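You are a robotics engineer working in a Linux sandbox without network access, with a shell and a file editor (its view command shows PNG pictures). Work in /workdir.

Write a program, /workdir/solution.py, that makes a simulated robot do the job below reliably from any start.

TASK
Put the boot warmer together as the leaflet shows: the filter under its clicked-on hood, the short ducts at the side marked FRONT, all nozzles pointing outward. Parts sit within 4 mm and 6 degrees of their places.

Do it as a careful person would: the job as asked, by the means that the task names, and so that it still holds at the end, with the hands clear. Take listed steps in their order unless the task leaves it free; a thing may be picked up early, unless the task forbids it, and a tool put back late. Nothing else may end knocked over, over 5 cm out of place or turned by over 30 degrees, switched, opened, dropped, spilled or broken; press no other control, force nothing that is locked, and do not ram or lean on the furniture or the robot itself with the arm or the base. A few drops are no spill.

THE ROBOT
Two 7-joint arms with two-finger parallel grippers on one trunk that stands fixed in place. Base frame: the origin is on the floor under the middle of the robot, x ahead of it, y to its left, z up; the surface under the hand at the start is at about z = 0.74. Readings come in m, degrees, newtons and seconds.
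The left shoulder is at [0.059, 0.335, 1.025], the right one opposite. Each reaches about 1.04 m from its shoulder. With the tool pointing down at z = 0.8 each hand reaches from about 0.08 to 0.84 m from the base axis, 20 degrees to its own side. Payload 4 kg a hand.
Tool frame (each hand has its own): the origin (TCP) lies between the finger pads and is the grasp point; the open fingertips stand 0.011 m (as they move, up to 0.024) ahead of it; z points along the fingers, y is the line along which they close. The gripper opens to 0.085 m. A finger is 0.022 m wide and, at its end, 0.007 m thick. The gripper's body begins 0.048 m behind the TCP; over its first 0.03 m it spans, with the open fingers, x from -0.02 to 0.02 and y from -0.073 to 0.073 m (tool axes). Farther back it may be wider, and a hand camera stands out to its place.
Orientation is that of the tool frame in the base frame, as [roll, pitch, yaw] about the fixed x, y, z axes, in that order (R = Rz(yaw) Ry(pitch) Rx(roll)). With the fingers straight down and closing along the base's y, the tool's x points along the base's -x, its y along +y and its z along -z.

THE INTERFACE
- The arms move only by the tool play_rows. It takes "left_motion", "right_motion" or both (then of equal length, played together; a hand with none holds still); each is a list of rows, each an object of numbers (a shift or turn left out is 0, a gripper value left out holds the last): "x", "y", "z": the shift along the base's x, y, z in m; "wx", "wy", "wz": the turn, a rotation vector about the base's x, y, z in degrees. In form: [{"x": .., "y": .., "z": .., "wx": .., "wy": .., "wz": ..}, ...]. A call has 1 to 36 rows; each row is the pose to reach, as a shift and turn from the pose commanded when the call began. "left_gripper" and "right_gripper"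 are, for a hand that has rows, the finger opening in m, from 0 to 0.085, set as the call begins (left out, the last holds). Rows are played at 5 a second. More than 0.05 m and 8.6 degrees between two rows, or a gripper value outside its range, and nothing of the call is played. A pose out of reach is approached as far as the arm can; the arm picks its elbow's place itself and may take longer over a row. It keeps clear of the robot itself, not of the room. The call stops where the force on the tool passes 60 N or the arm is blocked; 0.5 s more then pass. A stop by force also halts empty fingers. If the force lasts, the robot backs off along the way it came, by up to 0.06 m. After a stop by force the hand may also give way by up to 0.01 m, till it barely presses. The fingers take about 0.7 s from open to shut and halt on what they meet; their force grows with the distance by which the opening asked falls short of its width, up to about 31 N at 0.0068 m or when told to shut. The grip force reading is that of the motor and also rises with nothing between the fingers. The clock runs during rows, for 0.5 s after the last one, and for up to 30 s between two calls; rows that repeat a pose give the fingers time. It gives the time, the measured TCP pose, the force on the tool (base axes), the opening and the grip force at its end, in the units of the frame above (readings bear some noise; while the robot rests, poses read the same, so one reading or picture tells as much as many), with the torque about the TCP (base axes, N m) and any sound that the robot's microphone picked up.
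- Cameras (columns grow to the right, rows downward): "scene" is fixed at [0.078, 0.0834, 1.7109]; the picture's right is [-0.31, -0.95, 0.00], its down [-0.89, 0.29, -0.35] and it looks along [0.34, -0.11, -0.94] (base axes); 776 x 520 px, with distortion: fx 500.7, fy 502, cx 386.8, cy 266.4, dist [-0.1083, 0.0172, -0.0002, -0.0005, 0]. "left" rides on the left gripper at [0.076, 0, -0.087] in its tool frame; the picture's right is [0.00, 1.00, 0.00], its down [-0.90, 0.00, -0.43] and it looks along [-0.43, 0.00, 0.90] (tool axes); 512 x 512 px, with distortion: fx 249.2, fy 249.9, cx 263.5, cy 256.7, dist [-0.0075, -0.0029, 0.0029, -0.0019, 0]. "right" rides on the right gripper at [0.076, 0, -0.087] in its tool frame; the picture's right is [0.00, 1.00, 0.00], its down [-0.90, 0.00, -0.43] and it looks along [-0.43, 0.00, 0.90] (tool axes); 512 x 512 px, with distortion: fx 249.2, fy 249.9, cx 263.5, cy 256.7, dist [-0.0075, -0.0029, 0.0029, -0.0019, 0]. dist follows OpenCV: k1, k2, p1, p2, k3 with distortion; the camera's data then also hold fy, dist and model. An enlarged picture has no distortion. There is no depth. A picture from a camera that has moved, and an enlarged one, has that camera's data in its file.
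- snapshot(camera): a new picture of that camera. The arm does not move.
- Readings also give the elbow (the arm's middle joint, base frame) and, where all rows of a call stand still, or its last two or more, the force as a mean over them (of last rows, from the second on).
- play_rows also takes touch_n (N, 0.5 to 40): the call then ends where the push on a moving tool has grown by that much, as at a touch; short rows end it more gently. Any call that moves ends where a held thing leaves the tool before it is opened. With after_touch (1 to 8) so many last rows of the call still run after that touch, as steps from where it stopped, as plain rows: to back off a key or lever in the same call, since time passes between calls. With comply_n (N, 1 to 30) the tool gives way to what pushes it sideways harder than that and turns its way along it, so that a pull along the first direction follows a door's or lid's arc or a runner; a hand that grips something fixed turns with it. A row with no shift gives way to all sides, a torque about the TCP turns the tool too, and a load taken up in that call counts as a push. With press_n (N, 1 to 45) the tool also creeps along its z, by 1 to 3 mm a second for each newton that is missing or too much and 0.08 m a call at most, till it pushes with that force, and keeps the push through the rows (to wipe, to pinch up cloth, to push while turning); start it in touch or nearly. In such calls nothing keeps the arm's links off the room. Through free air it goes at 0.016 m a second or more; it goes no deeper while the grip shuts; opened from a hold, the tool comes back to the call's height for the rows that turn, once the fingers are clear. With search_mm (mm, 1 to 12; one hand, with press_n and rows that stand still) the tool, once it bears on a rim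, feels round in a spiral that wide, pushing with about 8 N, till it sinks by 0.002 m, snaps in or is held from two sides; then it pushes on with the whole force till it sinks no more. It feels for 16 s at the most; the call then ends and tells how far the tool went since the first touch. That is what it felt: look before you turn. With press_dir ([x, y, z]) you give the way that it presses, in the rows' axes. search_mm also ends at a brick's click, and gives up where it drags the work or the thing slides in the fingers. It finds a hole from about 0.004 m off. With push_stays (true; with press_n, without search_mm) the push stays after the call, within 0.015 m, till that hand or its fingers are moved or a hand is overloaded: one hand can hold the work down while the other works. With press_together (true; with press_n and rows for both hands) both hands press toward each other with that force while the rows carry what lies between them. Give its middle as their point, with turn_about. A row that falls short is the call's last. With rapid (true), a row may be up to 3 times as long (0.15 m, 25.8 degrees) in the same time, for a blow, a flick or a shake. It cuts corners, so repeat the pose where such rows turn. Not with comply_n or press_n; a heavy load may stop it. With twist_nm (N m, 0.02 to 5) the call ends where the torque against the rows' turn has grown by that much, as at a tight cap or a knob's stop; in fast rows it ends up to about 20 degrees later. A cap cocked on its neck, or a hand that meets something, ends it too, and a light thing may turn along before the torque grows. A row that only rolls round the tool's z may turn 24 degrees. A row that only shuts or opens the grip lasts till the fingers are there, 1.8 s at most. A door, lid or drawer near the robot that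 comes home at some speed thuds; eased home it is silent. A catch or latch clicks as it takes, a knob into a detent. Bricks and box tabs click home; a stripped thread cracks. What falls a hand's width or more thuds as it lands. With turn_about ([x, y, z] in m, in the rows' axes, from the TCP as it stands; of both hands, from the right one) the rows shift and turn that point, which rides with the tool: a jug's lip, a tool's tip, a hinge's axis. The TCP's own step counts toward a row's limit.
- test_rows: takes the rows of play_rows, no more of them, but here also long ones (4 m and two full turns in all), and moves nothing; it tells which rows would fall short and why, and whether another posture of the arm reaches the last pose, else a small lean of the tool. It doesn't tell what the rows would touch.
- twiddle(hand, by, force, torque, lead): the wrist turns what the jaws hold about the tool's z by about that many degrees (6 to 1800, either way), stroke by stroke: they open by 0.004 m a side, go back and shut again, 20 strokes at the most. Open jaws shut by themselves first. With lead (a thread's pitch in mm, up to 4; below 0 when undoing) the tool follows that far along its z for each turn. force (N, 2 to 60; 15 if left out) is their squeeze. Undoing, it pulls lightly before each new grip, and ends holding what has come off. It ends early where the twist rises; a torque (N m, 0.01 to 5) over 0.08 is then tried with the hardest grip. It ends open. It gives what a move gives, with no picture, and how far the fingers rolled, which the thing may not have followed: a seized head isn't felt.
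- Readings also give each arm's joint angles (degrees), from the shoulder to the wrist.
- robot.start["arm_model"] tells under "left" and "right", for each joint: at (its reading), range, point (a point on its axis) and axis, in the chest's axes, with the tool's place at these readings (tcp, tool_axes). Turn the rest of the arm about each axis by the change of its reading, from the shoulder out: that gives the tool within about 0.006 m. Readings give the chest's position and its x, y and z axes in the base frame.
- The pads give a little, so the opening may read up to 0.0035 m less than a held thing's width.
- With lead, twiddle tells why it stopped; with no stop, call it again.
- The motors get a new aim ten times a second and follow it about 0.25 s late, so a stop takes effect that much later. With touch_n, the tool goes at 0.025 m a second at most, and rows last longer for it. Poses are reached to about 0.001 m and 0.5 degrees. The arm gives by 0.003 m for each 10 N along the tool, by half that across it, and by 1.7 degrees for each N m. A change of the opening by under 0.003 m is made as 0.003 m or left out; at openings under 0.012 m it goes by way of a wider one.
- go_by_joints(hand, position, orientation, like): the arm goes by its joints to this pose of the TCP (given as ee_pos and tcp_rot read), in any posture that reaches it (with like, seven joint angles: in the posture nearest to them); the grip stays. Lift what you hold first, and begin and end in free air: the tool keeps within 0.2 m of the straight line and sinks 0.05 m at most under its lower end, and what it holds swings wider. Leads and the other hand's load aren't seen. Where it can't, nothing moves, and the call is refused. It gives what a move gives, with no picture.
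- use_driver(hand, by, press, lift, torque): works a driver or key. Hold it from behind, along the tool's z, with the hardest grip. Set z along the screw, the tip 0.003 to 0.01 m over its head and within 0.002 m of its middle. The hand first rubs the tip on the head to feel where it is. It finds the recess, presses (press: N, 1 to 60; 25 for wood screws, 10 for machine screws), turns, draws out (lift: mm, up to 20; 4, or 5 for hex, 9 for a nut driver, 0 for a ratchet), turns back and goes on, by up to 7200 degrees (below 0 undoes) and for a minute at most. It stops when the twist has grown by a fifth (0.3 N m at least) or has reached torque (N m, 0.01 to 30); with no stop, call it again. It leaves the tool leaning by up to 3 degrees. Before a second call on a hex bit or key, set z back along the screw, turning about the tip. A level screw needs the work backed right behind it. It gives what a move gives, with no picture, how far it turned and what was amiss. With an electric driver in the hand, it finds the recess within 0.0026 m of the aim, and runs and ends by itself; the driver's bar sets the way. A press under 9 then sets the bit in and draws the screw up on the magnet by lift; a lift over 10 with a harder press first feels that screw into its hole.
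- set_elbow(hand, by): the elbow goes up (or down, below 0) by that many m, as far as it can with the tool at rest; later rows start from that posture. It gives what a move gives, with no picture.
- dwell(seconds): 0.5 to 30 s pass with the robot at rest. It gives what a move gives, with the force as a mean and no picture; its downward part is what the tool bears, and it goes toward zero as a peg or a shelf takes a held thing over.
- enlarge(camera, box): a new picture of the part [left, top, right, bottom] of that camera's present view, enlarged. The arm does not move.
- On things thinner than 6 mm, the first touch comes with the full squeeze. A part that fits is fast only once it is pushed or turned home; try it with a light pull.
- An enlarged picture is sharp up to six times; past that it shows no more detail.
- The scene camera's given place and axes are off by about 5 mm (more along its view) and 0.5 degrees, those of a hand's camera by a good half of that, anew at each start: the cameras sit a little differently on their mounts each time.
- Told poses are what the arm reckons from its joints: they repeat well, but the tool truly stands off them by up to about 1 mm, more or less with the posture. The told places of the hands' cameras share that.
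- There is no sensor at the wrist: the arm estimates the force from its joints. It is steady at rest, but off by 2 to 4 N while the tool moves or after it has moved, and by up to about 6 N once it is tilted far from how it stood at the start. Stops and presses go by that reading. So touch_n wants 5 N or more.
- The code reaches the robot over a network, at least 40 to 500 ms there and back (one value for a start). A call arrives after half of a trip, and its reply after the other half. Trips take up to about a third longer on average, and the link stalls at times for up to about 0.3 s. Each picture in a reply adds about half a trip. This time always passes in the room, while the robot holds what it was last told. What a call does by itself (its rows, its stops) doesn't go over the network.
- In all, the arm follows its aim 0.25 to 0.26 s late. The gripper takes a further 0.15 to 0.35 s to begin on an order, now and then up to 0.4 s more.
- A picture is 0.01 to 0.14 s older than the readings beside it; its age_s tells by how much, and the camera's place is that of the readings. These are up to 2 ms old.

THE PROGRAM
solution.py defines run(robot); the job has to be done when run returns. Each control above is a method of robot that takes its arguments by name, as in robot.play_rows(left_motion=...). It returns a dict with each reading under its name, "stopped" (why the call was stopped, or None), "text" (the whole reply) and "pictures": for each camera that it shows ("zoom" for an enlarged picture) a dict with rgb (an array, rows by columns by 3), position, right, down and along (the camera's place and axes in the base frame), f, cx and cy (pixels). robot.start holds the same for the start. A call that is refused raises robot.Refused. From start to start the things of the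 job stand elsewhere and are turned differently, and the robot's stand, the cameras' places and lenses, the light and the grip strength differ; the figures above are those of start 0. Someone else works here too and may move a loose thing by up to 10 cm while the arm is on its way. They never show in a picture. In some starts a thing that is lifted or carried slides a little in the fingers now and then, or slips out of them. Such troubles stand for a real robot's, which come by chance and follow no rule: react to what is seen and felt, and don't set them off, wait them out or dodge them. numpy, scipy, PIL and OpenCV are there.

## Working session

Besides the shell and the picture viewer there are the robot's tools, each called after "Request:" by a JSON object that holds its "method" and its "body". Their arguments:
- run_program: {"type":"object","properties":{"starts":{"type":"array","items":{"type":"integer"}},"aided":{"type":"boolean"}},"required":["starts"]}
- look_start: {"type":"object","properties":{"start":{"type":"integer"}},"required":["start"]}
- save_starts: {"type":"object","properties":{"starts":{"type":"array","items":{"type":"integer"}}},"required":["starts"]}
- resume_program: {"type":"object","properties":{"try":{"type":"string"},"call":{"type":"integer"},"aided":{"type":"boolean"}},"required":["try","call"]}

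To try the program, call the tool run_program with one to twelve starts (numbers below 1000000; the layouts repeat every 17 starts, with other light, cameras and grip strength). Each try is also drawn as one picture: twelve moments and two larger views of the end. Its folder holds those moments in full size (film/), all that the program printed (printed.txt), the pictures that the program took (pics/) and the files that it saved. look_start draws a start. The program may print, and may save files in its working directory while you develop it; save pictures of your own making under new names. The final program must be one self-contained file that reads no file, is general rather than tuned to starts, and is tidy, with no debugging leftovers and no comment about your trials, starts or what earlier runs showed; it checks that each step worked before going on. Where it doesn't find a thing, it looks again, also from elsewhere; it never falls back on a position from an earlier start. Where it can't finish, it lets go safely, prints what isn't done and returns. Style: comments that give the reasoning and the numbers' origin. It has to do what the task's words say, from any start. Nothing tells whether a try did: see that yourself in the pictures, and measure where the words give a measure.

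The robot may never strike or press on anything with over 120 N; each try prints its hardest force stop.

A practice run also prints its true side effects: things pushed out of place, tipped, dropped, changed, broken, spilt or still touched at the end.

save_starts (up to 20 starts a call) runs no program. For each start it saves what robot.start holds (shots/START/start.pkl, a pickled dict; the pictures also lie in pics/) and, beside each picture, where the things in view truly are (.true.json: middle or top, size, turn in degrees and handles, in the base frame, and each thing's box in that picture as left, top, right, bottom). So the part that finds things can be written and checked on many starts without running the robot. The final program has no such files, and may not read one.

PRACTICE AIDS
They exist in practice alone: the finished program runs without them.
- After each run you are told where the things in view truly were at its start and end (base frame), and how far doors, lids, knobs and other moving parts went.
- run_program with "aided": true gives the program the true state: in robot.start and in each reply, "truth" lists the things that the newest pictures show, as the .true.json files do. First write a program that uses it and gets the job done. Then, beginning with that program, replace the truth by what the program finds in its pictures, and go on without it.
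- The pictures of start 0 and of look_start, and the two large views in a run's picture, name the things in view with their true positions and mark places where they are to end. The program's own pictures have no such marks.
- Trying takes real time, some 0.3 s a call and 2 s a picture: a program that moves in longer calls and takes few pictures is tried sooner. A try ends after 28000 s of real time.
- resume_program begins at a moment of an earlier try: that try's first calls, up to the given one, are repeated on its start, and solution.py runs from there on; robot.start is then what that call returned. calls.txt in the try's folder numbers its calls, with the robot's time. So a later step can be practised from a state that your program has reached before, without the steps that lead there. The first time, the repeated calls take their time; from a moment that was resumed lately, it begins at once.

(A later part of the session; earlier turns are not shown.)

```bash
cd /workdir/dev && cat src/d_arm.py src/e_plan.py
```

```text
# ---------------------------------------------------------------- the arms

# From the arm model: shoulder to elbow, elbow to wrist, and wrist to TCP.
UPPER_ARM, FOREARM, HAND_LENGTH = 0.4208, 0.3143, 0.3095
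# Shoulder-to-wrist distances that the arm follows; stretched straight it would be 0.735.
NEAREST, FARTHEST = 0.28, 0.722
# With the elbow right over the shoulder the first joint has no defined angle and wanders off to its stop.
ELBOW_OUT = 15
# A move by the joints may sink 50 mm; from this height the fingertips then still clear the leaflet (1.005).
HIGH = 1.11


def shoulder(side):
    return np.array([0.059, 0.335 * SIDE[side], 1.025])


def hand_down(position, heading, tilt=0):
    """Fingers down, with the camera on the heading's side and the hand leaning that way by tilt."""
    return pose_of(position, turn(Z, heading) @ turn(Y, tilt) @ turn(X, 180))


def upright(tool):
    return hand_down(tool[:3, 3], bearing(tool[:3, 1]) + 90)


def at_height(tool, height):
    return shifted(tool, (height - tool[2, 3]) * Z)


def drawn_back(tool, distance):
    return shifted(tool, -distance * tool[:3, 2])


def posture(side, tools):
    """With the elbow up and a little out: the wrists, their distances from the shoulder, and the joint angles."""
    wrists = tools[..., :3, 3] - HAND_LENGTH * tools[..., :3, 2]
    length = np.linalg.norm(wrists - shoulder(side), axis=-1, keepdims=True)
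    outward = unit(wrists - shoulder(side))
    along = (UPPER_ARM ** 2 - FOREARM ** 2 + length ** 2) / (2 * length)
    up = unit(Z - outward * outward[..., 2:])
    up = unit(up + np.tan(np.radians(ELBOW_OUT)) * SIDE[side] * np.cross(up, outward))
    elbow = outward * along + up * np.sqrt(np.maximum(UPPER_ARM ** 2 - along ** 2, MM ** 2))
    links = [Z, unit(elbow), unit(outward * length - elbow), tools[..., :3, 2]]
    hinges = [Y, *(unit(np.cross(a, b)) for a, b in itertools.pairwise(links)), -tools[..., :3, 1]]
    # The chain rolls about each link and bends about each hinge; the right arm's readings are mirrored.
    chain = [vector for pair in zip(hinges, links) for vector in pair] + hinges[-1:]
    joints = np.stack([np.arctan2((np.cross(a, b) * axis).sum(-1), (a * b).sum(-1))
                       for a, axis, b in zip(chain, chain[1:], chain[2:])], -1)
    return wrists, length[..., 0], np.degrees(joints) * [-SIDE[side], 1, SIDE[side], 1, SIDE[side], 1, SIDE[side]]


def within_reach(side, tool):
    """The pose, shifted level toward or away from the shoulder if the arm could not follow it."""
    line = tool[:3, 3] - HAND_LENGTH * tool[:3, 2] - shoulder(side)
    least, most = np.sqrt(np.maximum(np.square([NEAREST, FARTHEST]) - line[2] ** 2, 0.01))
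    radius = np.linalg.norm(line[:2])
    return shifted(tool, [*(line[:2] * (np.clip(radius, least, most) / radius - 1)), 0])


def line_between(start, goal, swing=0.0, step=35 * MM):
    """Poses from start to goal, no more than a row apart, that swing by so many degrees about the vertical."""
    rest = turn_between(start, pose_of(rotation=turn(Z, -swing)) @ goal)
    shift = goal[:3, 3] - start[:3, 3]
    count = int(np.ceil(max(np.linalg.norm(shift) / step, np.hypot(swing, np.linalg.norm(rest)) / 7.5, 1) - 1e-6))
    return [pose_of(start[:3, 3] + shift * s, turn(Z, swing * s) @ turn(rest, s) @ start[:3, :3])
            for s in np.arange(1, count + 1) / count]


class Link:
    """Passes calls on to the robot, and keeps the latest readings and whether a click has been heard."""

    def __init__(self, robot):
        self.robot, self.readings, self.clicked = robot, dict(robot.start), False

    def call(self, control, **arguments):
        try:
            reply = getattr(self.robot, control)(**arguments)
        except self.robot.Refused as refusal:
            raise Trouble(f"a call was refused ({refusal})") from refusal
        self.readings.update(reply)
        self.clicked |= any(sound in str(reply.get("heard")) for sound in ("snap", "click"))
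        return reply


class Arm:
    """One arm with its gripper and camera."""

    def __init__(self, link, side):
        self.link, self.side = link, side
        self.held = None  # the part in the fingers, posed in the tool frame
        picture = self.picture([0, 0, 512, 512])
        self.camera = Camera(picture)
        self.mount = inverse(self.tool) @ told_pose(picture)
        self.focal, self.middle = picture["f"], np.array([picture["cx"], picture["cy"]])

    def reading(self, name):
        return self.link.readings[f"{self.side}_{name}"]

    @property
    def tool(self):
        axes = Rotation.from_euler("xyz", self.reading("tcp_rot"), degrees=True)
        return pose_of(self.reading("ee_pos"), axes.as_matrix())

    @property
    def gap(self):
        return self.reading("finger_gap")

    def load(self, tool=None):
        """The held part, if any, in a list, as it stands with the tool at that pose."""
        return [self.held.at((self.tool if tool is None else tool) @ self.held.pose)] if self.held else []

    def picture(self, frame):
        return self.link.call("enlarge", camera=self.side, box=frame)["pictures"]["zoom"]

    def picture_of(self, *bodies):
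        """A picture of these bodies, enlarged up to five times; without any, the whole picture."""
        if not bodies:
            return self.picture([0, 0, 512, 512])
        local = carry(inverse(self.tool @ self.mount), np.vstack([body.corners for body in bodies]))
        pixels = np.clip(self.middle + self.focal * local[:, :2] / np.maximum(local[:, 2:], MM), 0, 512)
        size = int(np.clip(1.15 * np.ptp(pixels, axis=0).max() + 24, 104, 512))
        corner = np.clip((pixels.min(0) + pixels.max(0) - size) / 2, 0, 512 - size).astype(int)
        return self.picture([*corner.tolist(), *(corner + size).tolist()])

    def play(self, poses, gap=None, **options):
        """Run through the poses; returns why the arm stopped early, or None."""
        if gap is not None:
            options[self.side + "_gripper"] = float(gap)
        # 20 rows turn by 150 degrees at most, so their rotation vectors are unambiguous.
        for first in range(0, len(poses), 20):
            now = self.tool
            if first and apart(now, poses[first - 1])[0] > 20 * MM:
                return "out of reach"
            batch = line_between(now, poses[first]) + poses[first + 1:first + 20]
            rows = [dict(zip(("x", "y", "z", "wx", "wy", "wz"),
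                             map(float, [*(pose[:3, 3] - now[:3, 3]), *turn_between(now, pose)]))) for pose in batch]
            stop = self.link.call("play_rows", **{self.side + "_motion": rows}, **options)["stopped"]
            # The thinnest part is 14 mm thick.
            if self.held and (self.gap < 6 * MM or "left the tool" in str(stop)):
                kind, self.held = self.held.kind, None
                raise Trouble(f"the {kind} slipped out of the fingers")
            if stop:
                return stop
        return None

    def follow(self, poses, gap=None):
        """Move through free air; any stop or falling short is trouble."""
        poses = [self.tool] + [within_reach(self.side, pose) for pose in poses]
        poses = [pose for pair in itertools.pairwise(poses) for pose in line_between(*pair, step=45 * MM)]
        stop = self.play(poses, gap)
        distance, angle = apart(self.tool, poses[-1])
        if stop or distance > 20 * MM or angle > 6:
            raise Trouble(f"the {self.side} hand did not get through: {stop or 'out of reach'}")

    def move(self, goal, gap=None, step=35 * MM):
        """Go straight to a pose and come to rest; the two extra rows let the arm's lag run out."""
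        self.follow(line_between(self.tool, goal, step=step) + [goal] * 2, gap)

    def settle(self, goal):
        """Go to a pose as exactly as the arm can, correcting by the pose that it reports."""
        for _ in range(3):
            distance, angle = apart(self.tool, goal)
            if distance < 0.4 * MM and angle < 0.3:
                return
            self.move(goal)
        distance, angle = apart(self.tool, goal)
        if distance > 2 * MM or angle > 1.5:
            raise Trouble(f"the {self.side} hand cannot take up its pose")

    def feel_to(self, goal):
        """Go slowly to a pose until something is touched; returns how much of the way is then left."""
        way = unit(goal[:3, 3] - self.tool[:3, 3])
        # 8 N is well over the force reading's error, and in rows of 3 mm the arm's lag adds little to it.
        self.play(line_between(self.tool, goal, step=3 * MM), touch_n=8)
        return (goal[:3, 3] - self.tool[:3, 3]) @ way

    def press(self, force, **options):
        self.play([self.tool] * 4, press_n=force, press_dir=[0, 0, -1], **options)

    def press_till_click(self, forces):
        for force in forces:
            self.press(force)
            if self.link.clicked:
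                break
        # A push leaves the arm's aim well under its pose; this takes most of that back.
        self.press(6)

    def set_gap(self, gap):
        self.play([self.tool], gap)

    def is_clear(self, tool, obstacles, floor, sag=0.0):
        """Whether hand and load are above floor and clear of the obstacles, even if the load slides down by sag."""
        moving = [hand_body(tool, self.gap)] + self.load(tool)
        return (all(body.corners[:, 2].min() > floor for body in moving)
                and all(body.clearance(obstacles) > 14 * MM for body in moving + self.load(shifted(tool, -sag * Z))))

    def way_across(self, start, goal):
        """The shortest way between two poses that keeps the wrist's joints off their stops (117 and 175 degrees)."""
        swing = wrap(bearing(goal[:3, 1]) - bearing(start[:3, 1]))
        a, b, ways = upright(start), upright(goal), []
        for turned in swing + np.array([0, -360, 360]):
            ways += [line_between(start, goal, turned),
                     line_between(start, a) + line_between(a, b, turned) + line_between(b, goal)]

        def excess(way):
            joints = posture(self.side, np.array(way))[2]
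            rolls = np.unwrap([self.reading("joint angles")[6], *joints[:, 6]], period=360)[1:]
            return max(abs(rolls).max() - 168, joints[:, 5].max() - 113, 15 - joints[:, 5].min(), 0) + len(way) / 20

        return min(([within_reach(self.side, pose) for pose in way] for way in ways), key=excess)

    def travel(self, goal, obstacles, floor):
        """Go up or down, across above floor and the obstacles, and down to the lowest clear pose over goal."""
        start = self.tool
        while goal[2, 3] < 1.2 and not self.is_clear(within_reach(self.side, goal), obstacles, floor):
            goal = shifted(goal, 10 * MM * Z)
        for level in goal[2, 3] + np.arange(0, 0.35, 15 * MM):
            first = within_reach(self.side, at_height(start, level))
            across = self.way_across(first, at_height(goal, level))
            if all(self.is_clear(pose, obstacles, floor, 15 * MM) for pose in [first] + across):
                break
        self.follow(line_between(start, at_height(start, level)) + across + line_between(across[-1], goal) + [goal] * 2)

    def swing_over(self, goal):
        """Take the empty hand high over a pose by its joints, which also sets the elbow where posture() has it."""
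        if self.tool[2, 3] < HIGH - 30 * MM:
            clear = at_height(self.tool, max(self.tool[2, 3], 1.02))
            self.follow(line_between(self.tool, clear) + line_between(clear, at_height(upright(clear), HIGH)))
        goal = within_reach(self.side, goal if goal[2, 3] > HIGH - 30 * MM else at_height(upright(goal), HIGH))
        try:
            self.link.call("go_by_joints", hand=self.side, position=goal[:3, 3].tolist(),
                           orientation=Rotation.from_matrix(goal[:3, :3]).as_euler("xyz", degrees=True).tolist(),
                           like=posture(self.side, goal)[2].tolist())
        except Trouble:
            self.travel(goal, [], 0)
        self.move(goal)
# ---------------------------------------------------------------- choosing a grip

# Where the pads may go: (closing axis, width across it, spots (y, z) midway between the pads), in mm.
# The filter's and the hood's first spots keep the fingertips 3 mm and more off the base.
GRIP_SPOTS = {"filter": [(X, 14, [(0, 47), (0, 25), (0, 3)]), (Y, 60, [(0, 40), (0, 25), (0, 10)])],
              "hood": [(X, 25, [(0, 15), (0, 6)]), (Y, 71, [(0, 15), (0, 10), (0, 6)])],
              "long duct": [(X, 32.6, [(0, 107), (0, 68), (0, 30)]), (Y, 44.6, [(0, 107), (0, 68), (0, 30)])],
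              "short duct": [(X, 32.6, [(0, 52), (0, 41), (0, 30)]), (Y, 44.6, [(0, 52), (0, 41), (0, 30)])],
              "nozzle": [(X, 32.6, [(0, 58), (0, 40)]), (Y, 45, [(0, 24), (0, 19), (0, 14)])]}
# Poorer holds, for parts that have fallen over. The nozzle's last is across the two slopes of its neck.
MAKESHIFT_SPOTS = {"filter": [(Z, 50, [(-15, 25), (15, 25)]), (Y, 60, [(0, 35), (0, 15)])],
                   "hood": [(Z, 21, [(-22, 10.5), (22, 10.5)]), (X, 25, [(-22, 10.5), (22, 10.5)]), (Y, 71, [(0, 10.5)])],
                   "long duct": [],
                   "short duct": [(Z, 66, [(0, 33)])],
                   "nozzle": [(X, 32.6, [(-15, 62), (-28, 73), (0, 25)]),
                              (unit(np.array([0, 33, 20.8])), 45, [(-4, 50), (-6.5, 54)])]}
# What the open fingers leave to spare in all, going onto a part and coming off it.
SPARE_ON, SPARE_OFF = 18 * MM, 12 * MM
# The hand leans by 57 degrees at most, which lets one move turn a part onto its next side. Seating a part
# it leans by 42 at most; beyond that the camera sees too little of the base.
MOST_LEAN, SEATING_LEAN = 57, 42
Grip = collections.namedtuple("Grip", "pose width cost")
Plan = collections.namedtuple("Plan", "side grip part goal")


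def opened(grip, spare):
    return min(grip.width + spare, 0.085)


@functools.cache
def grips_on(kind):
    """Tool poses in the part's frame, from all round each closing axis, that give the pads a fair hold."""
    shape, grips = SHAPES[kind], []
    for makeshift, table in enumerate((GRIP_SPOTS, MAKESHIFT_SPOTS)):
        for axis, width, spots in table[kind]:
            tip, edge = finger_reach(width * MM), Y if axis[0] else X
            pads = np.array(box(np.linspace(-10, 10, 6), (1 - width / 2, width / 2 - 1), np.linspace(-36, -1, 12)))
            depths = range(-8, 15, 2) if makeshift else range(0, 21, 5)
            for spot, angle, depth, flip in itertools.product(spots, range(0, 360, 10), depths, (0, 180)):
                axes = turn(axis, angle) @ np.column_stack([edge, axis, np.cross(edge, axis)]) @ turn(Z, flip)
                pose = pose_of(np.array([0, *spot]) * MM + axes[:, 2] * (depth * MM - tip), axes)
                touching = (shape.distance(carry(pose, pads * MM + tip * Z)) < 0).reshape(6, 2, 12).mean((0, 2)).min()
                if touching > (0.11 if makeshift else 0.16):
                    # A nozzle's head hides its spigot from a camera on the mouth's side.
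                    blind = kind == "nozzle" and axes[1, 0] < 0
                    grips.append(Grip(pose, width * MM, 1.5 * (1 - touching) + width / 50 + blind + 1.5 * makeshift))
    return grips


def strain(side, tools, most_lean):
    """Cost of holding the tool at these poses and 50 mm above them; inf where the arm can't."""
    lean = np.degrees(np.arccos(np.clip(-tools[..., 2, 2], -1, 1)))
    cost = np.where(lean < most_lean, lean / 20, np.inf)
    for rise in (0, 50 * MM):
        wrists, length, joints = posture(side, shifted(tools, rise * Z))
        bend, roll, crossing = joints[..., 5], joints[..., 6], -SIDE[side] * wrists[..., 1]
        # Each starts to cost at its first limit and is ruled out at the second, just short of the arm's own.
        for value, easy, limit in ((length, 0.66, FARTHEST - 0.006), (-length, -0.34, -NEAREST - 0.01),
                                   (bend, 100, 113), (-bend, -35, -20), (abs(roll), 120, 160), (crossing, 0, 0.22)):
            cost = cost + np.where(value < limit, 0.5 * np.maximum(value - easy, 0) / (limit - easy), np.inf)
    return cost


def crowding(scene, part, grip, spare, others):
    """Cost of how near the hand comes to things on its way to the part; inf if it would touch."""
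    tool = part.pose @ grip.pose
    shut = hand_body(tool, grip.width + 2 * MM)
    if shut.corners[:, 2].min() < TABLE_Z + 1.5 * MM or shut.clearance(others) < 2.5 * MM or shut.clearance([part]) < 0:
        return np.inf
    least = 20 * MM
    for back in (70 * MM, 40 * MM, 20 * MM, 0):
        hand = hand_body(drawn_back(tool, back), opened(grip, spare))
        # The base's top is level and exactly known, so the fingers may come nearer to it.
        least = min(least, hand.clearance(others[1:]), hand.clearance(others[:1]) + 2 * MM)
        if least < 4 * MM or hand.clearance([part]) < 2 * MM:
            return np.inf
    # With a load, the hand comes and goes vertically.
    if any(shut.at(shifted(tool, rise * MM * Z)).clearance(others) < 4 * MM for rise in (30, 70)):
        return np.inf
    unknown = scene.in_unknown(carry(tool, hand.shape.points)).mean()
    return 2 * max(1 - least / (14 * MM), 0) + 15 * unknown


def efforts(side, poses, grips, most_lean):
    """The strain of each grip (columns) on a part at each pose (rows); inf also where a fingertip is in the table."""
    tools = np.array(poses)[:, None] @ np.array([grip.pose for grip in grips])
    widths, up = np.array([grip.width for grip in grips]), tools[..., 2, :]
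    lowest = up[..., 3] + finger_reach(widths) * up[..., 2] - 11 * MM * abs(up[..., 0]) - widths / 2 * abs(up[..., 1])
    possible = (lowest > TABLE_Z) & (-up[..., 2] > np.cos(np.radians(most_lean)))
    costs = np.full(possible.shape, np.inf)
    costs[possible] = strain(side, tools[possible], most_lean)
    return costs


def plans(scene, parts, goals, moving, most_lean=MOST_LEAN, held=None):
    """Yield the ways to carry one of the parts to one of the goals with one grip, easiest first.

    moving is the scene's entry for the part, if the parts given are only imagined.
    held is the plan by which the part has been taken, if it is already in the hand.
    """
    goals = [goal.at(goal.pose @ same) for goal in goals for same in ALIKE[goal.kind]]
    grips = [held.grip] if held else grips_on(parts[0].kind)
    options = []
    for (number, part), side in itertools.product(enumerate(parts), [held.side] if held else SIDE):
        taking = np.array([grip.cost for grip in grips]) + (0 if held else efforts(side, [part.pose], grips, MOST_LEAN)[0])
        usable = np.flatnonzero(np.isfinite(taking))
        if len(goals) and len(usable):
            poses = np.array([goal.pose for goal in goals])
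            # Leaning away from the camera puts it right over the part, where it can't see the underside.
            away = np.maximum(poses[:, 2] @ np.array([grips[u].pose[:, 0] for u in usable]).T, 0)
            costs = taking[usable] + efforts(side, poses, [grips[u] for u in usable], most_lean) + 3 * away
            options += [(costs[g, u], number, usable[u], g, side) for g, u in np.argwhere(np.isfinite(costs))]

    @functools.cache
    def others(number):
        """The things round a part, or None if it lies under one of them and can't be lifted."""
        part = parts[number]
        bodies = scene.bodies(but=moving or part)
        lifted = (part.at(shifted(part.pose, rise * MM * Z)) for rise in (20, 40, 70))
        return bodies if held or all(body.clearance(bodies) > -MM for body in lifted) else None

    @functools.cache
    def crowd(number, choice):
        if others(number) is None:
            return np.inf
        return 0 if held else crowding(scene, parts[number], grips[choice], SPARE_ON, others(number))

    # The collision tests are slow and only add to a cost, so they are made in the order of the costs so far.
    tested = []
    for cost, number, choice, goal, side in sorted(options) + [(np.inf,) * 5]:
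        while tested and tested[0][0] <= cost:
            yield heapq.heappop(tested)[-1]
        if np.isfinite(cost) and np.isfinite(crowd(number, choice)):
            cost += crowd(number, choice) + crowding(scene, goals[goal], grips[choice], SPARE_OFF, others(number))
            if np.isfinite(cost):
                heapq.heappush(tested, (cost, number, choice, goal, side,
                                        Plan(side, grips[choice], parts[number], goals[goal])))


def table_goals(scene, part, downs):
    """Poses on bare table, resting with one of these directions down."""
    goals = [resting(part.kind, down, yaw, spot, TABLE_Z)
             for spot in scene.free_spots() for down in downs for yaw in range(0, 360, 30)]
    return [goal for goal in goals if goal.clearance(scene.bodies(but=part)) > 15 * MM
            and not scene.in_unknown(carry(goal.pose, goal.shape.points)).any()]


def detour(scene, part, goal):
    """A plan that sets a part down on the table, a move nearer to its goal (or just aside); None if there is none.

    A fallen part may need several: from its head onto a side and from there upright, each turned to suit the next.
    """
    onward, most_lean = [goal], SEATING_LEAN
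    for least, most in ((0, 5), (5, 100), (100, 181)):
        if lean_of(part) < least:
            break
        downs = [down for down in RESTS[part.kind] if least <= lean_of(resting(part.kind, down, 0, 0, 0)) < most]
        goals = untried = table_goals(scene, part, downs)
        while plan := next(plans(scene, [part], untried, None), None):
            if goal is None or any(plans(scene, [plan.goal], onward, part, most_lean)):
                return plan
            untried = [body for body in untried if offset(body, plan.goal)[1] > 5]
        onward, most_lean = goals, MOST_LEAN
    return None


def watching_pose(arm, scene, plan):
    """Where the idle hand's camera best sees the plan's part come down, well away from the working hand."""
    part = plan.goal.at(shifted(plan.goal.pose, 40 * MM * Z))
    tools = np.array([plan.part.pose, part.pose]) @ plan.grip.pose
    busy = np.vstack([tools[:, :2, 3], posture(plan.side, tools)[0][:, :2]])
    in_the_way = scene.bodies(but=plan.part) + [hand_body(tools[1], plan.grip.width)]
    points = carry(part.pose, part.shape.points[::3])
    own_sight = unit((tools[1] @ arm.mount)[:3, 3] - part.centre)

    def cost(tool):
        eye = (tool @ arm.mount)[:3, 3]
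        hidden = np.any([body.entry(eye, points) < 1 for body in in_the_way], axis=0).mean()
        nearness = max(0.3 - np.linalg.norm(busy - tool[:2, 3], axis=1).min(), 0)
        # Two lines of sight fix a depth best where they cross squarely.
        return strain(arm.side, tool, 60) + 6 * hidden + 30 * nearness + 3 * (unit(eye - part.centre) @ own_sight) ** 2

    # The hand points at the part, with its camera under or over it; the part is in view either way.
    return min((hand_down([*(part.centre + radius * turn(Z, SIDE[arm.side] * around) @ X)[:2], HIGH - 20 * MM],
                          SIDE[arm.side] * around + flip, tilt)
                for around in range(60, 136, 15) for radius in (0.36, 0.44, 0.52) for flip, tilt in ((0, 55), (180, -50))),
               key=cost)
```

```bash
cd /workdir/dev && cat src/f_job.py
```

```text
# ---------------------------------------------------------------- the job

# Survey stations of the left hand, mirrored for the right: (x and y from the base, heading, tilt).
# Their different headings are what tells a camera's own error from the base's place.
STATIONS = [(-0.15, 0.14, 205, 12), (-0.07, 0.03, -10, 0), (0.02, 0.19, 80, 5)]
FURTHER_STATIONS = [(0.12, 0.25, 150, 25), (-0.08, 0.33, 210, 10), (-0.25, 0.25, 100, -5), (-0.2, 0.02, 215, 0)]
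# How far each part has to sink from its first possible touch.
SINKS = {"filter": 34 * MM, "hood": 16 * MM, "long duct": SPIGOT * MM, "short duct": SPIGOT * MM, "nozzle": SPIGOT * MM}
# A held part is measured this far over its first touch, which leaves room for it to have slid down.
HOVER = 28 * MM
HOOD = 1  # its number among the places


class Job:
    def __init__(self, robot):
        self.link = Link(robot)
        self.arms = {side: Arm(self.link, side) for side in SIDE}
        self.scene = None
        self.calibrated = False
        self.plan = None  # the carry that is under way
        self.refuge = None  # where on the table its part can be put if that fails
        self.alarms = 0  # surveys called for by the surroundings since a part was last seated
        self.hood_tries = 0

    # ---- getting about and looking

    def other(self, arm):
        return next(other for other in self.arms.values() if other is not arm)

    def look(self, arm, *bodies):
        return View(arm.picture_of(*bodies), arm.camera, [hand_body(each.tool, each.gap) for each in self.arms.values()])

    def park(self, arm):
        """Beside the robot, out of the other arm's way."""
        pose = hand_down([0.4, 0.6 * SIDE[arm.side], HIGH], 0)
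        if apart(arm.tool, pose)[0] > 10 * MM:
            arm.swing_over(pose)

    def travel(self, arm, goal):
        """Bring the hand over a pose, high enough to pass over any loose part wherever it may now stand."""
        floor = max([TABLE_Z + BASE_TOP * MM] + [body.corners[:, 2].max() for body in self.scene.loose]) + 15 * MM
        if not arm.held:
            arm.swing_over(goal)
        arm.travel(goal, self.scene.bodies(), floor)

    def tour(self, middle, stations, base=None):
        """Whole views from the stations round middle and, if the base is given, enlarged ones of it."""
        whole, enlarged = [], []
        for arm in sorted(self.arms.values(), key=lambda arm: abs(arm.tool[1, 3] - middle[1])):
            sign = SIDE[arm.side]
            self.park(self.other(arm))
            for x, y, heading, tilt in stations:
                arm.swing_over(hand_down([middle[0] + x, middle[1] + sign * y, HIGH], sign * heading, tilt))
                if arm.gap < 0.08:
                    arm.set_gap(0.085)
                whole.append(self.look(arm))
                if base:
                    enlarged.append(self.look(arm, base))
        return whole, enlarged

    def calibrate(self):
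        """Correct the cameras' mounts by the base and by their own finger pads; returns the whole views taken."""
        cameras = [arm.camera for arm in self.arms.values()]
        for camera in cameras:
            camera.error = np.zeros(6)
        views = [self.look(arm) for arm in self.arms.values()]
        base = find_base(views) or find_base(self.tour([0.55, 0], STATIONS + FURTHER_STATIONS)[0])
        if base is None:
            raise Trouble("the base is not to be seen")
        pads = []
        for arm in self.arms.values():
            arm.set_gap(0.03)
            body = pads_body(arm.tool, arm.gap)
            pads.append((View(arm.picture_of(body), arm.camera, []), body))
        whole, enlarged = self.tour(base.centre, STATIONS, base)
        rounds = [(7, False), (4, False), (2, False)] + FINE
        base = fit(base, enlarged, [], STANDING, rounds, cameras=cameras)[0]
        # From that far, a camera's shift and its tilt look alike; the pads, close by, tell them apart.
        for view, body in pads:
            line_up_camera(view, body)
        base = fit(base, enlarged, [], STANDING, rounds, cameras=cameras, fixed=pads)[0]
        # The arms' own errors come to 2 mm at this range; a view that is off by more shows that the base was moved.
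        for view in enlarged:
            alone, residue = fit(base, [view], [], STANDING, rounds)
            if residue > 0.4 or apart(alone.pose, base.pose)[0] > 3.5 * MM:
                raise Trouble("the base did not stay in place")
        self.calibrated = True
        return whole

    def survey(self, thorough):
        """Find everything anew. If a part is missing, look again and from more places."""
        for stations in [STATIONS + FURTHER_STATIONS] if thorough else [STATIONS, STATIONS + FURTHER_STATIONS]:
            if self.calibrated:
                views = self.tour(self.scene.base.centre if self.scene else [0.55, 0], stations)[0]
            else:
                views = self.calibrate()
            base = find_base(views)
            if base:
                base = fit(base, views, [], STANDING, FINE)[0]
                # Once parts stand on the base they shade its label.
                base = turned_like(base, self.scene.base) if self.scene else face_front(base, views)
            if base:
                self.scene = Scene(views, base, list(self.scene.seated) if self.scene else [])
                if len(self.scene.seated) + len(self.scene.loose) == len(PLACES):
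                    return
        if not base:
            raise Trouble("the base and its FRONT label are not to be seen")

    def check_surroundings(self, arm):
        """Take a whole view, and make sure that nothing in it has been moved.

        A patch that two fresh surveys have not explained is glare or shade, and does not hold the work up.
        """
        view = self.look(arm)
        # 600 mm2 is a third of the smallest part's top view.
        if self.alarms < 2 and (self.scene.misses_a_part(view, arm.load()) or self.scene.stray_area(view, arm.load()) > 600):
            self.alarms += 1
            raise Trouble("something seems to have been moved")
        return view

    def side_view(self, arm, body):
        """The other hand's view of a body, with the base in the same picture."""
        base = self.scene.base
        return aligned(self.look(self.other(arm), body, base), base, self.scene.bodies(but=base) + [body])

    # ---- picking up

    def pick(self, arm, plan):
        """Take the plan's part; returns False if the close look calls for a new plan."""
        scene, part, grip = self.scene, plan.part, plan.grip
        others = scene.bodies(but=part)
        # The last look is from 12 mm short of the part, so that little time is left for it to be moved.
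        back = finger_reach(grip.width) - carry(inverse(grip.pose), part.shape.corners)[:, 2].min() + 12 * MM
        near = drawn_back(part.pose @ grip.pose, back)
        self.travel(arm, drawn_back(part.pose @ grip.pose, max(back, 70 * MM)))
        self.check_surroundings(arm)
        arm.move(near, opened(grip, SPARE_ON))
        view = self.look(arm, part)
        part = right_way_up(refit(part, [view], others), view, others)
        scene.loose[scene.loose.index(plan.part)] = part
        if offset(part, plan.part)[1] > 25:
            return False
        tool = part.pose @ grip.pose
        arm.settle(drawn_back(tool, back))
        # The force reading wavers as the arm moves, so one early stop is no proof of a touch.
        if arm.feel_to(tool) > 2 * MM and arm.feel_to(tool) > 2 * MM:
            arm.move(drawn_back(tool, back))
            raise Trouble(f"the hand met something on its way to the {part.kind}")
        arm.settle(tool)
        arm.set_gap(0)
        # The pads give, so the opening reads up to 3.5 mm less than the width.
        if not -4 * MM < arm.gap - grip.width < 2 * MM:
            self.release(arm)
            raise Trouble(f"the fingers did not close on the {part.kind}")
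        scene.loose.remove(part)
        arm.held = part.at(inverse(grip.pose))
        arm.follow(line_between(arm.tool, shifted(tool, 30 * MM * Z), step=10 * MM))
        return True

    # ---- putting in place

    def find_held(self, arm, view):
        known = arm.load()[0]
        body = held_fit(known, arm.tool, view, self.side_view(arm, known), self.scene.bodies())
        if body is None:
            raise Trouble(f"cannot see how the {known.kind} sits in the fingers")
        arm.held = known.at(inverse(arm.tool) @ body.pose)

    def seat_goal(self, place, like):
        """The place's goal as last measured, the same way round as like."""
        goal = seat(self.scene.base, place)
        if goal.kind == "nozzle":
            # A duct has some play in its socket, and the nozzle goes where the duct really is.
            duct = self.scene.seated[GOES_ON[place]]
            goal = goal.at(duct.pose @ inverse(seat(self.scene.base, GOES_ON[place]).pose) @ goal.pose)
        return turned_like(goal, like)

    def measure_seat(self, arm, place, views):
        scene = self.scene
        scene.move_base(refit(scene.base, views, scene.bodies(but=scene.base) + arm.load()))
        if PLACES[place][0] == "nozzle":
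            under = GOES_ON[place]
            others = scene.bodies(but=scene.seated[under]) + arm.load()
            scene.seated[under] = fit(seat(scene.base, under), views, others, (1, 1, 0.05, 0.05, 0.05, 1), FINE)[0]

    def line_up(self, arm, goal, height, place=None):
        """Hold the part at that height over its goal; returns the tool pose that would put it there.

        The arm's error changes with its pose, so part and seat are measured again after any large correction.
        """
        for _ in range(4):
            whole, close = self.check_surroundings(arm), self.look(arm, goal, *arm.load())
            if place is not None:
                self.measure_seat(arm, place, [whole, close])
                goal = self.seat_goal(place, goal)
            self.find_held(arm, close)
            tool = goal.pose @ inverse(arm.held.pose)
            if hand_body(tool, arm.gap).clearance(self.scene.bodies()) < 0.5 * MM:
                raise Trouble(f"the {goal.kind} has slid too far in the fingers")
            distance, angle = apart(arm.tool, shifted(tool, height * Z))
            arm.settle(shifted(tool, height * Z))
            if distance < 15 * MM and angle < 3:
                break
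        return tool

    def release(self, arm):
        arm.held = None
        arm.set_gap(min(arm.gap + SPARE_OFF, 0.085))
        arm.move(drawn_back(arm.tool, 70 * MM), step=15 * MM)

    def insert(self, arm, place, goal):
        scene, sink = self.scene, SINKS[goal.kind]
        if place == HOOD:
            self.link.clicked = False
        self.travel(arm, shifted(goal.pose @ inverse(arm.held.pose), (sink + HOVER) * Z))
        for attempt in range(4):
            tool = self.line_up(arm, goal, sink + HOVER, place)
            # The arm yields, so it has to aim some 6 mm too deep for the seat to be felt.
            high = arm.feel_to(shifted(tool, -6 * MM * Z)) - 6 * MM
            if high > sink - 4 * MM and attempt:
                # Feeling round is for the rim only: on a part that is in, it drags the base along.
                arm.press(10, search_mm=3)
            elif 2.5 * MM < high <= sink - 4 * MM:
                arm.press(12)
            # The part's height in the fingers is known to 3 mm; a part that is this far in drops home by itself.
            if arm.tool[2, 3] - tool[2, 3] < 5.5 * MM:
                break
            arm.move(at_height(arm.tool, tool[2, 3] + sink + HOVER))
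        else:
            raise Trouble(f"the {goal.kind} does not go in")
        if place == HOOD and not self.link.clicked:
            # Beyond some 30 N the hood slides in the fingers.
            arm.press_till_click((12, 20, 27))
        self.release(arm)
        goal = seat(scene.base, place)
        others = [body for body in scene.bodies() if not (place == HOOD and body.kind == "filter")]
        body = seated_fit(goal, [self.look(arm, goal), self.side_view(arm, goal)], others)
        if body is None:
            raise Trouble(f"the {goal.kind} does not sit in its place")
        scene.seated[place] = body

    def click_hood(self):
        """Push the hood home with the shut fingertips, which can push harder than a grip."""
        scene = self.scene
        top = seat(scene.base, HOOD).corners[:, 2].max()
        others = scene.bodies(but=scene.seated[HOOD])
        tools = [hand_down([*scene.base.centre[:2], top + finger_reach(0)], heading) for heading in range(0, 360, 15)]
        tools = [tool for tool in tools if hand_body(tool, 0).clearance(others) > 4 * MM]
        for side, tool in sorted(itertools.product(SIDE, tools), key=lambda choice: strain(*choice, 10))[:1]:
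            arm = self.arms[side]
            self.park(self.other(arm))
            self.travel(arm, shifted(tool, HOVER * Z))
            self.check_surroundings(arm)
            arm.set_gap(0)
            arm.settle(shifted(tool, HOVER * Z))
            if arm.feel_to(shifted(tool, -6 * MM * Z)) < 12 * MM:
                arm.press_till_click((20, 32, 45))
            arm.move(shifted(tool, 70 * MM * Z))

    def set_down(self, arm, goal):
        """Stand the held part on the table at goal."""
        self.travel(arm, shifted(goal.pose @ inverse(arm.held.pose), HOVER * Z))
        tool = self.line_up(arm, goal, HOVER)
        if arm.feel_to(shifted(tool, -6 * MM * Z)) > 10 * MM:
            raise Trouble(f"the {goal.kind} met something over the table")
        self.release(arm)
        self.scene.loose.append(refit(goal, [self.look(arm, goal)], self.scene.bodies()))

    def let_go(self, arm):
        """After trouble: put what the hand holds on table that is seen to be bare, by feel."""
        choices = plans(self.scene, arm.load(), table_goals(self.scene, self.refuge, [-Z]), self.refuge, held=self.plan)
        with contextlib.suppress(Trouble):
            self.park(self.other(arm))
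        for goal in itertools.chain([self.refuge], (plan.goal for plan in itertools.islice(choices, 0, 30, 5))):
            with contextlib.suppress(Trouble):
                # What has been moved may be the base with everything on it, so the way leads over that height.
                arm.travel(goal.pose @ inverse(arm.held.pose), self.scene.bodies(), 0.99)
                labels = self.look(arm).tally(goal, self.scene.bodies() + arm.load()).sum(0)
                if labels[TABLE] >= 0.85 * labels.sum():
                    arm.move(shifted(goal.pose @ inverse(arm.held.pose), 130 * MM * Z))
                    break
            if not arm.held:
                return
        arm.feel_to(shifted(arm.tool, (TABLE_Z - 15 * MM - arm.load()[0].corners[:, 2].min()) * Z))
        self.release(arm)

    # ---- the order of work

    def next_plan(self, place):
        """What to carry next for this place, and whether it goes there or first to the table."""
        scene = self.scene
        goal = seat(scene.base, place)
        parts = [part for part in scene.loose if part.kind == goal.kind]
        if not parts:
            raise Trouble(f"no {goal.kind} is to be seen")
        in_the_way = [part for part in scene.loose if part.corners[:, 2].min() > TABLE_Z + 15 * MM]
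        plan = None if in_the_way else next(plans(scene, parts, [goal], None, SEATING_LEAN), None)
        if plan:
            return plan, True
        neighbours = sorted((part for part in scene.loose if part not in parts),
                            key=lambda part: min(np.linalg.norm(part.centre - body.centre) for body in parts + [goal]))
        for part in in_the_way + parts + neighbours[:3]:
            plan = detour(scene, part, goal if part in parts else None)
            if plan:
                return plan, False
        raise Trouble(f"found no way to take hold of a {goal.kind}")

    def fill(self, place):
        for _ in range(8):
            self.plan, direct = self.next_plan(place)
            self.refuge = self.plan.part if direct else self.plan.goal
            arm = self.arms[self.plan.side]
            self.other(arm).swing_over(watching_pose(self.other(arm), self.scene, self.plan))
            if not self.pick(arm, self.plan):
                continue
            if direct:
                return self.insert(arm, place, self.plan.goal)
            self.set_down(arm, self.plan.goal)
        raise Trouble(f"the {PLACES[place][0]} could not be brought to its place")

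    def secure_hood(self):
        """A hood that doesn't click even under the fingertips sits askew, and is put on anew, twice at most."""
        while not self.link.clicked and self.hood_tries < 3:
            self.click_hood()
            self.hood_tries += 1
            if not self.link.clicked and self.hood_tries < 3:
                self.scene.loose.append(self.scene.seated.pop(HOOD))
                self.fill(HOOD)

    def empty_hands(self):
        for arm in self.arms.values():
            if arm.held:
                self.let_go(arm)

    def work(self):
        """Survey and fill the places until a survey finds them all filled; returns whether one did."""
        setbacks = 0  # troubles in a row with no part seated in between
        for _ in range(50):
            try:
                self.empty_hands()
                self.survey(thorough=setbacks > 2)
                if len(self.scene.seated) == len(PLACES) and (self.link.clicked or self.hood_tries == 3):
                    return True
                for place in range(len(PLACES)):
                    if place not in self.scene.seated:
                        self.fill(place)
                        setbacks = self.alarms = 0
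                    if place == HOOD:
                        self.secure_hood()
            except Trouble as trouble:
                print(f"Looking again: {trouble}.")
                setbacks += 1
                if setbacks == 10:
                    break
        return False

    def assemble(self):
        checked = self.work()
        with contextlib.suppress(Trouble):
            self.empty_hands()
        for arm in self.arms.values():
            with contextlib.suppress(Trouble):
                self.park(arm)
        undone = [PLACES[place][0] for place in range(len(PLACES)) if not self.scene or place not in self.scene.seated]
        undone += ["the hood's click"] * (not self.link.clicked) + ["the last check"] * (not checked)
        print("Not done: " + ", ".join(undone) if undone else "The boot warmer is put together.")


def run(robot):
    Job(robot).assemble()
```

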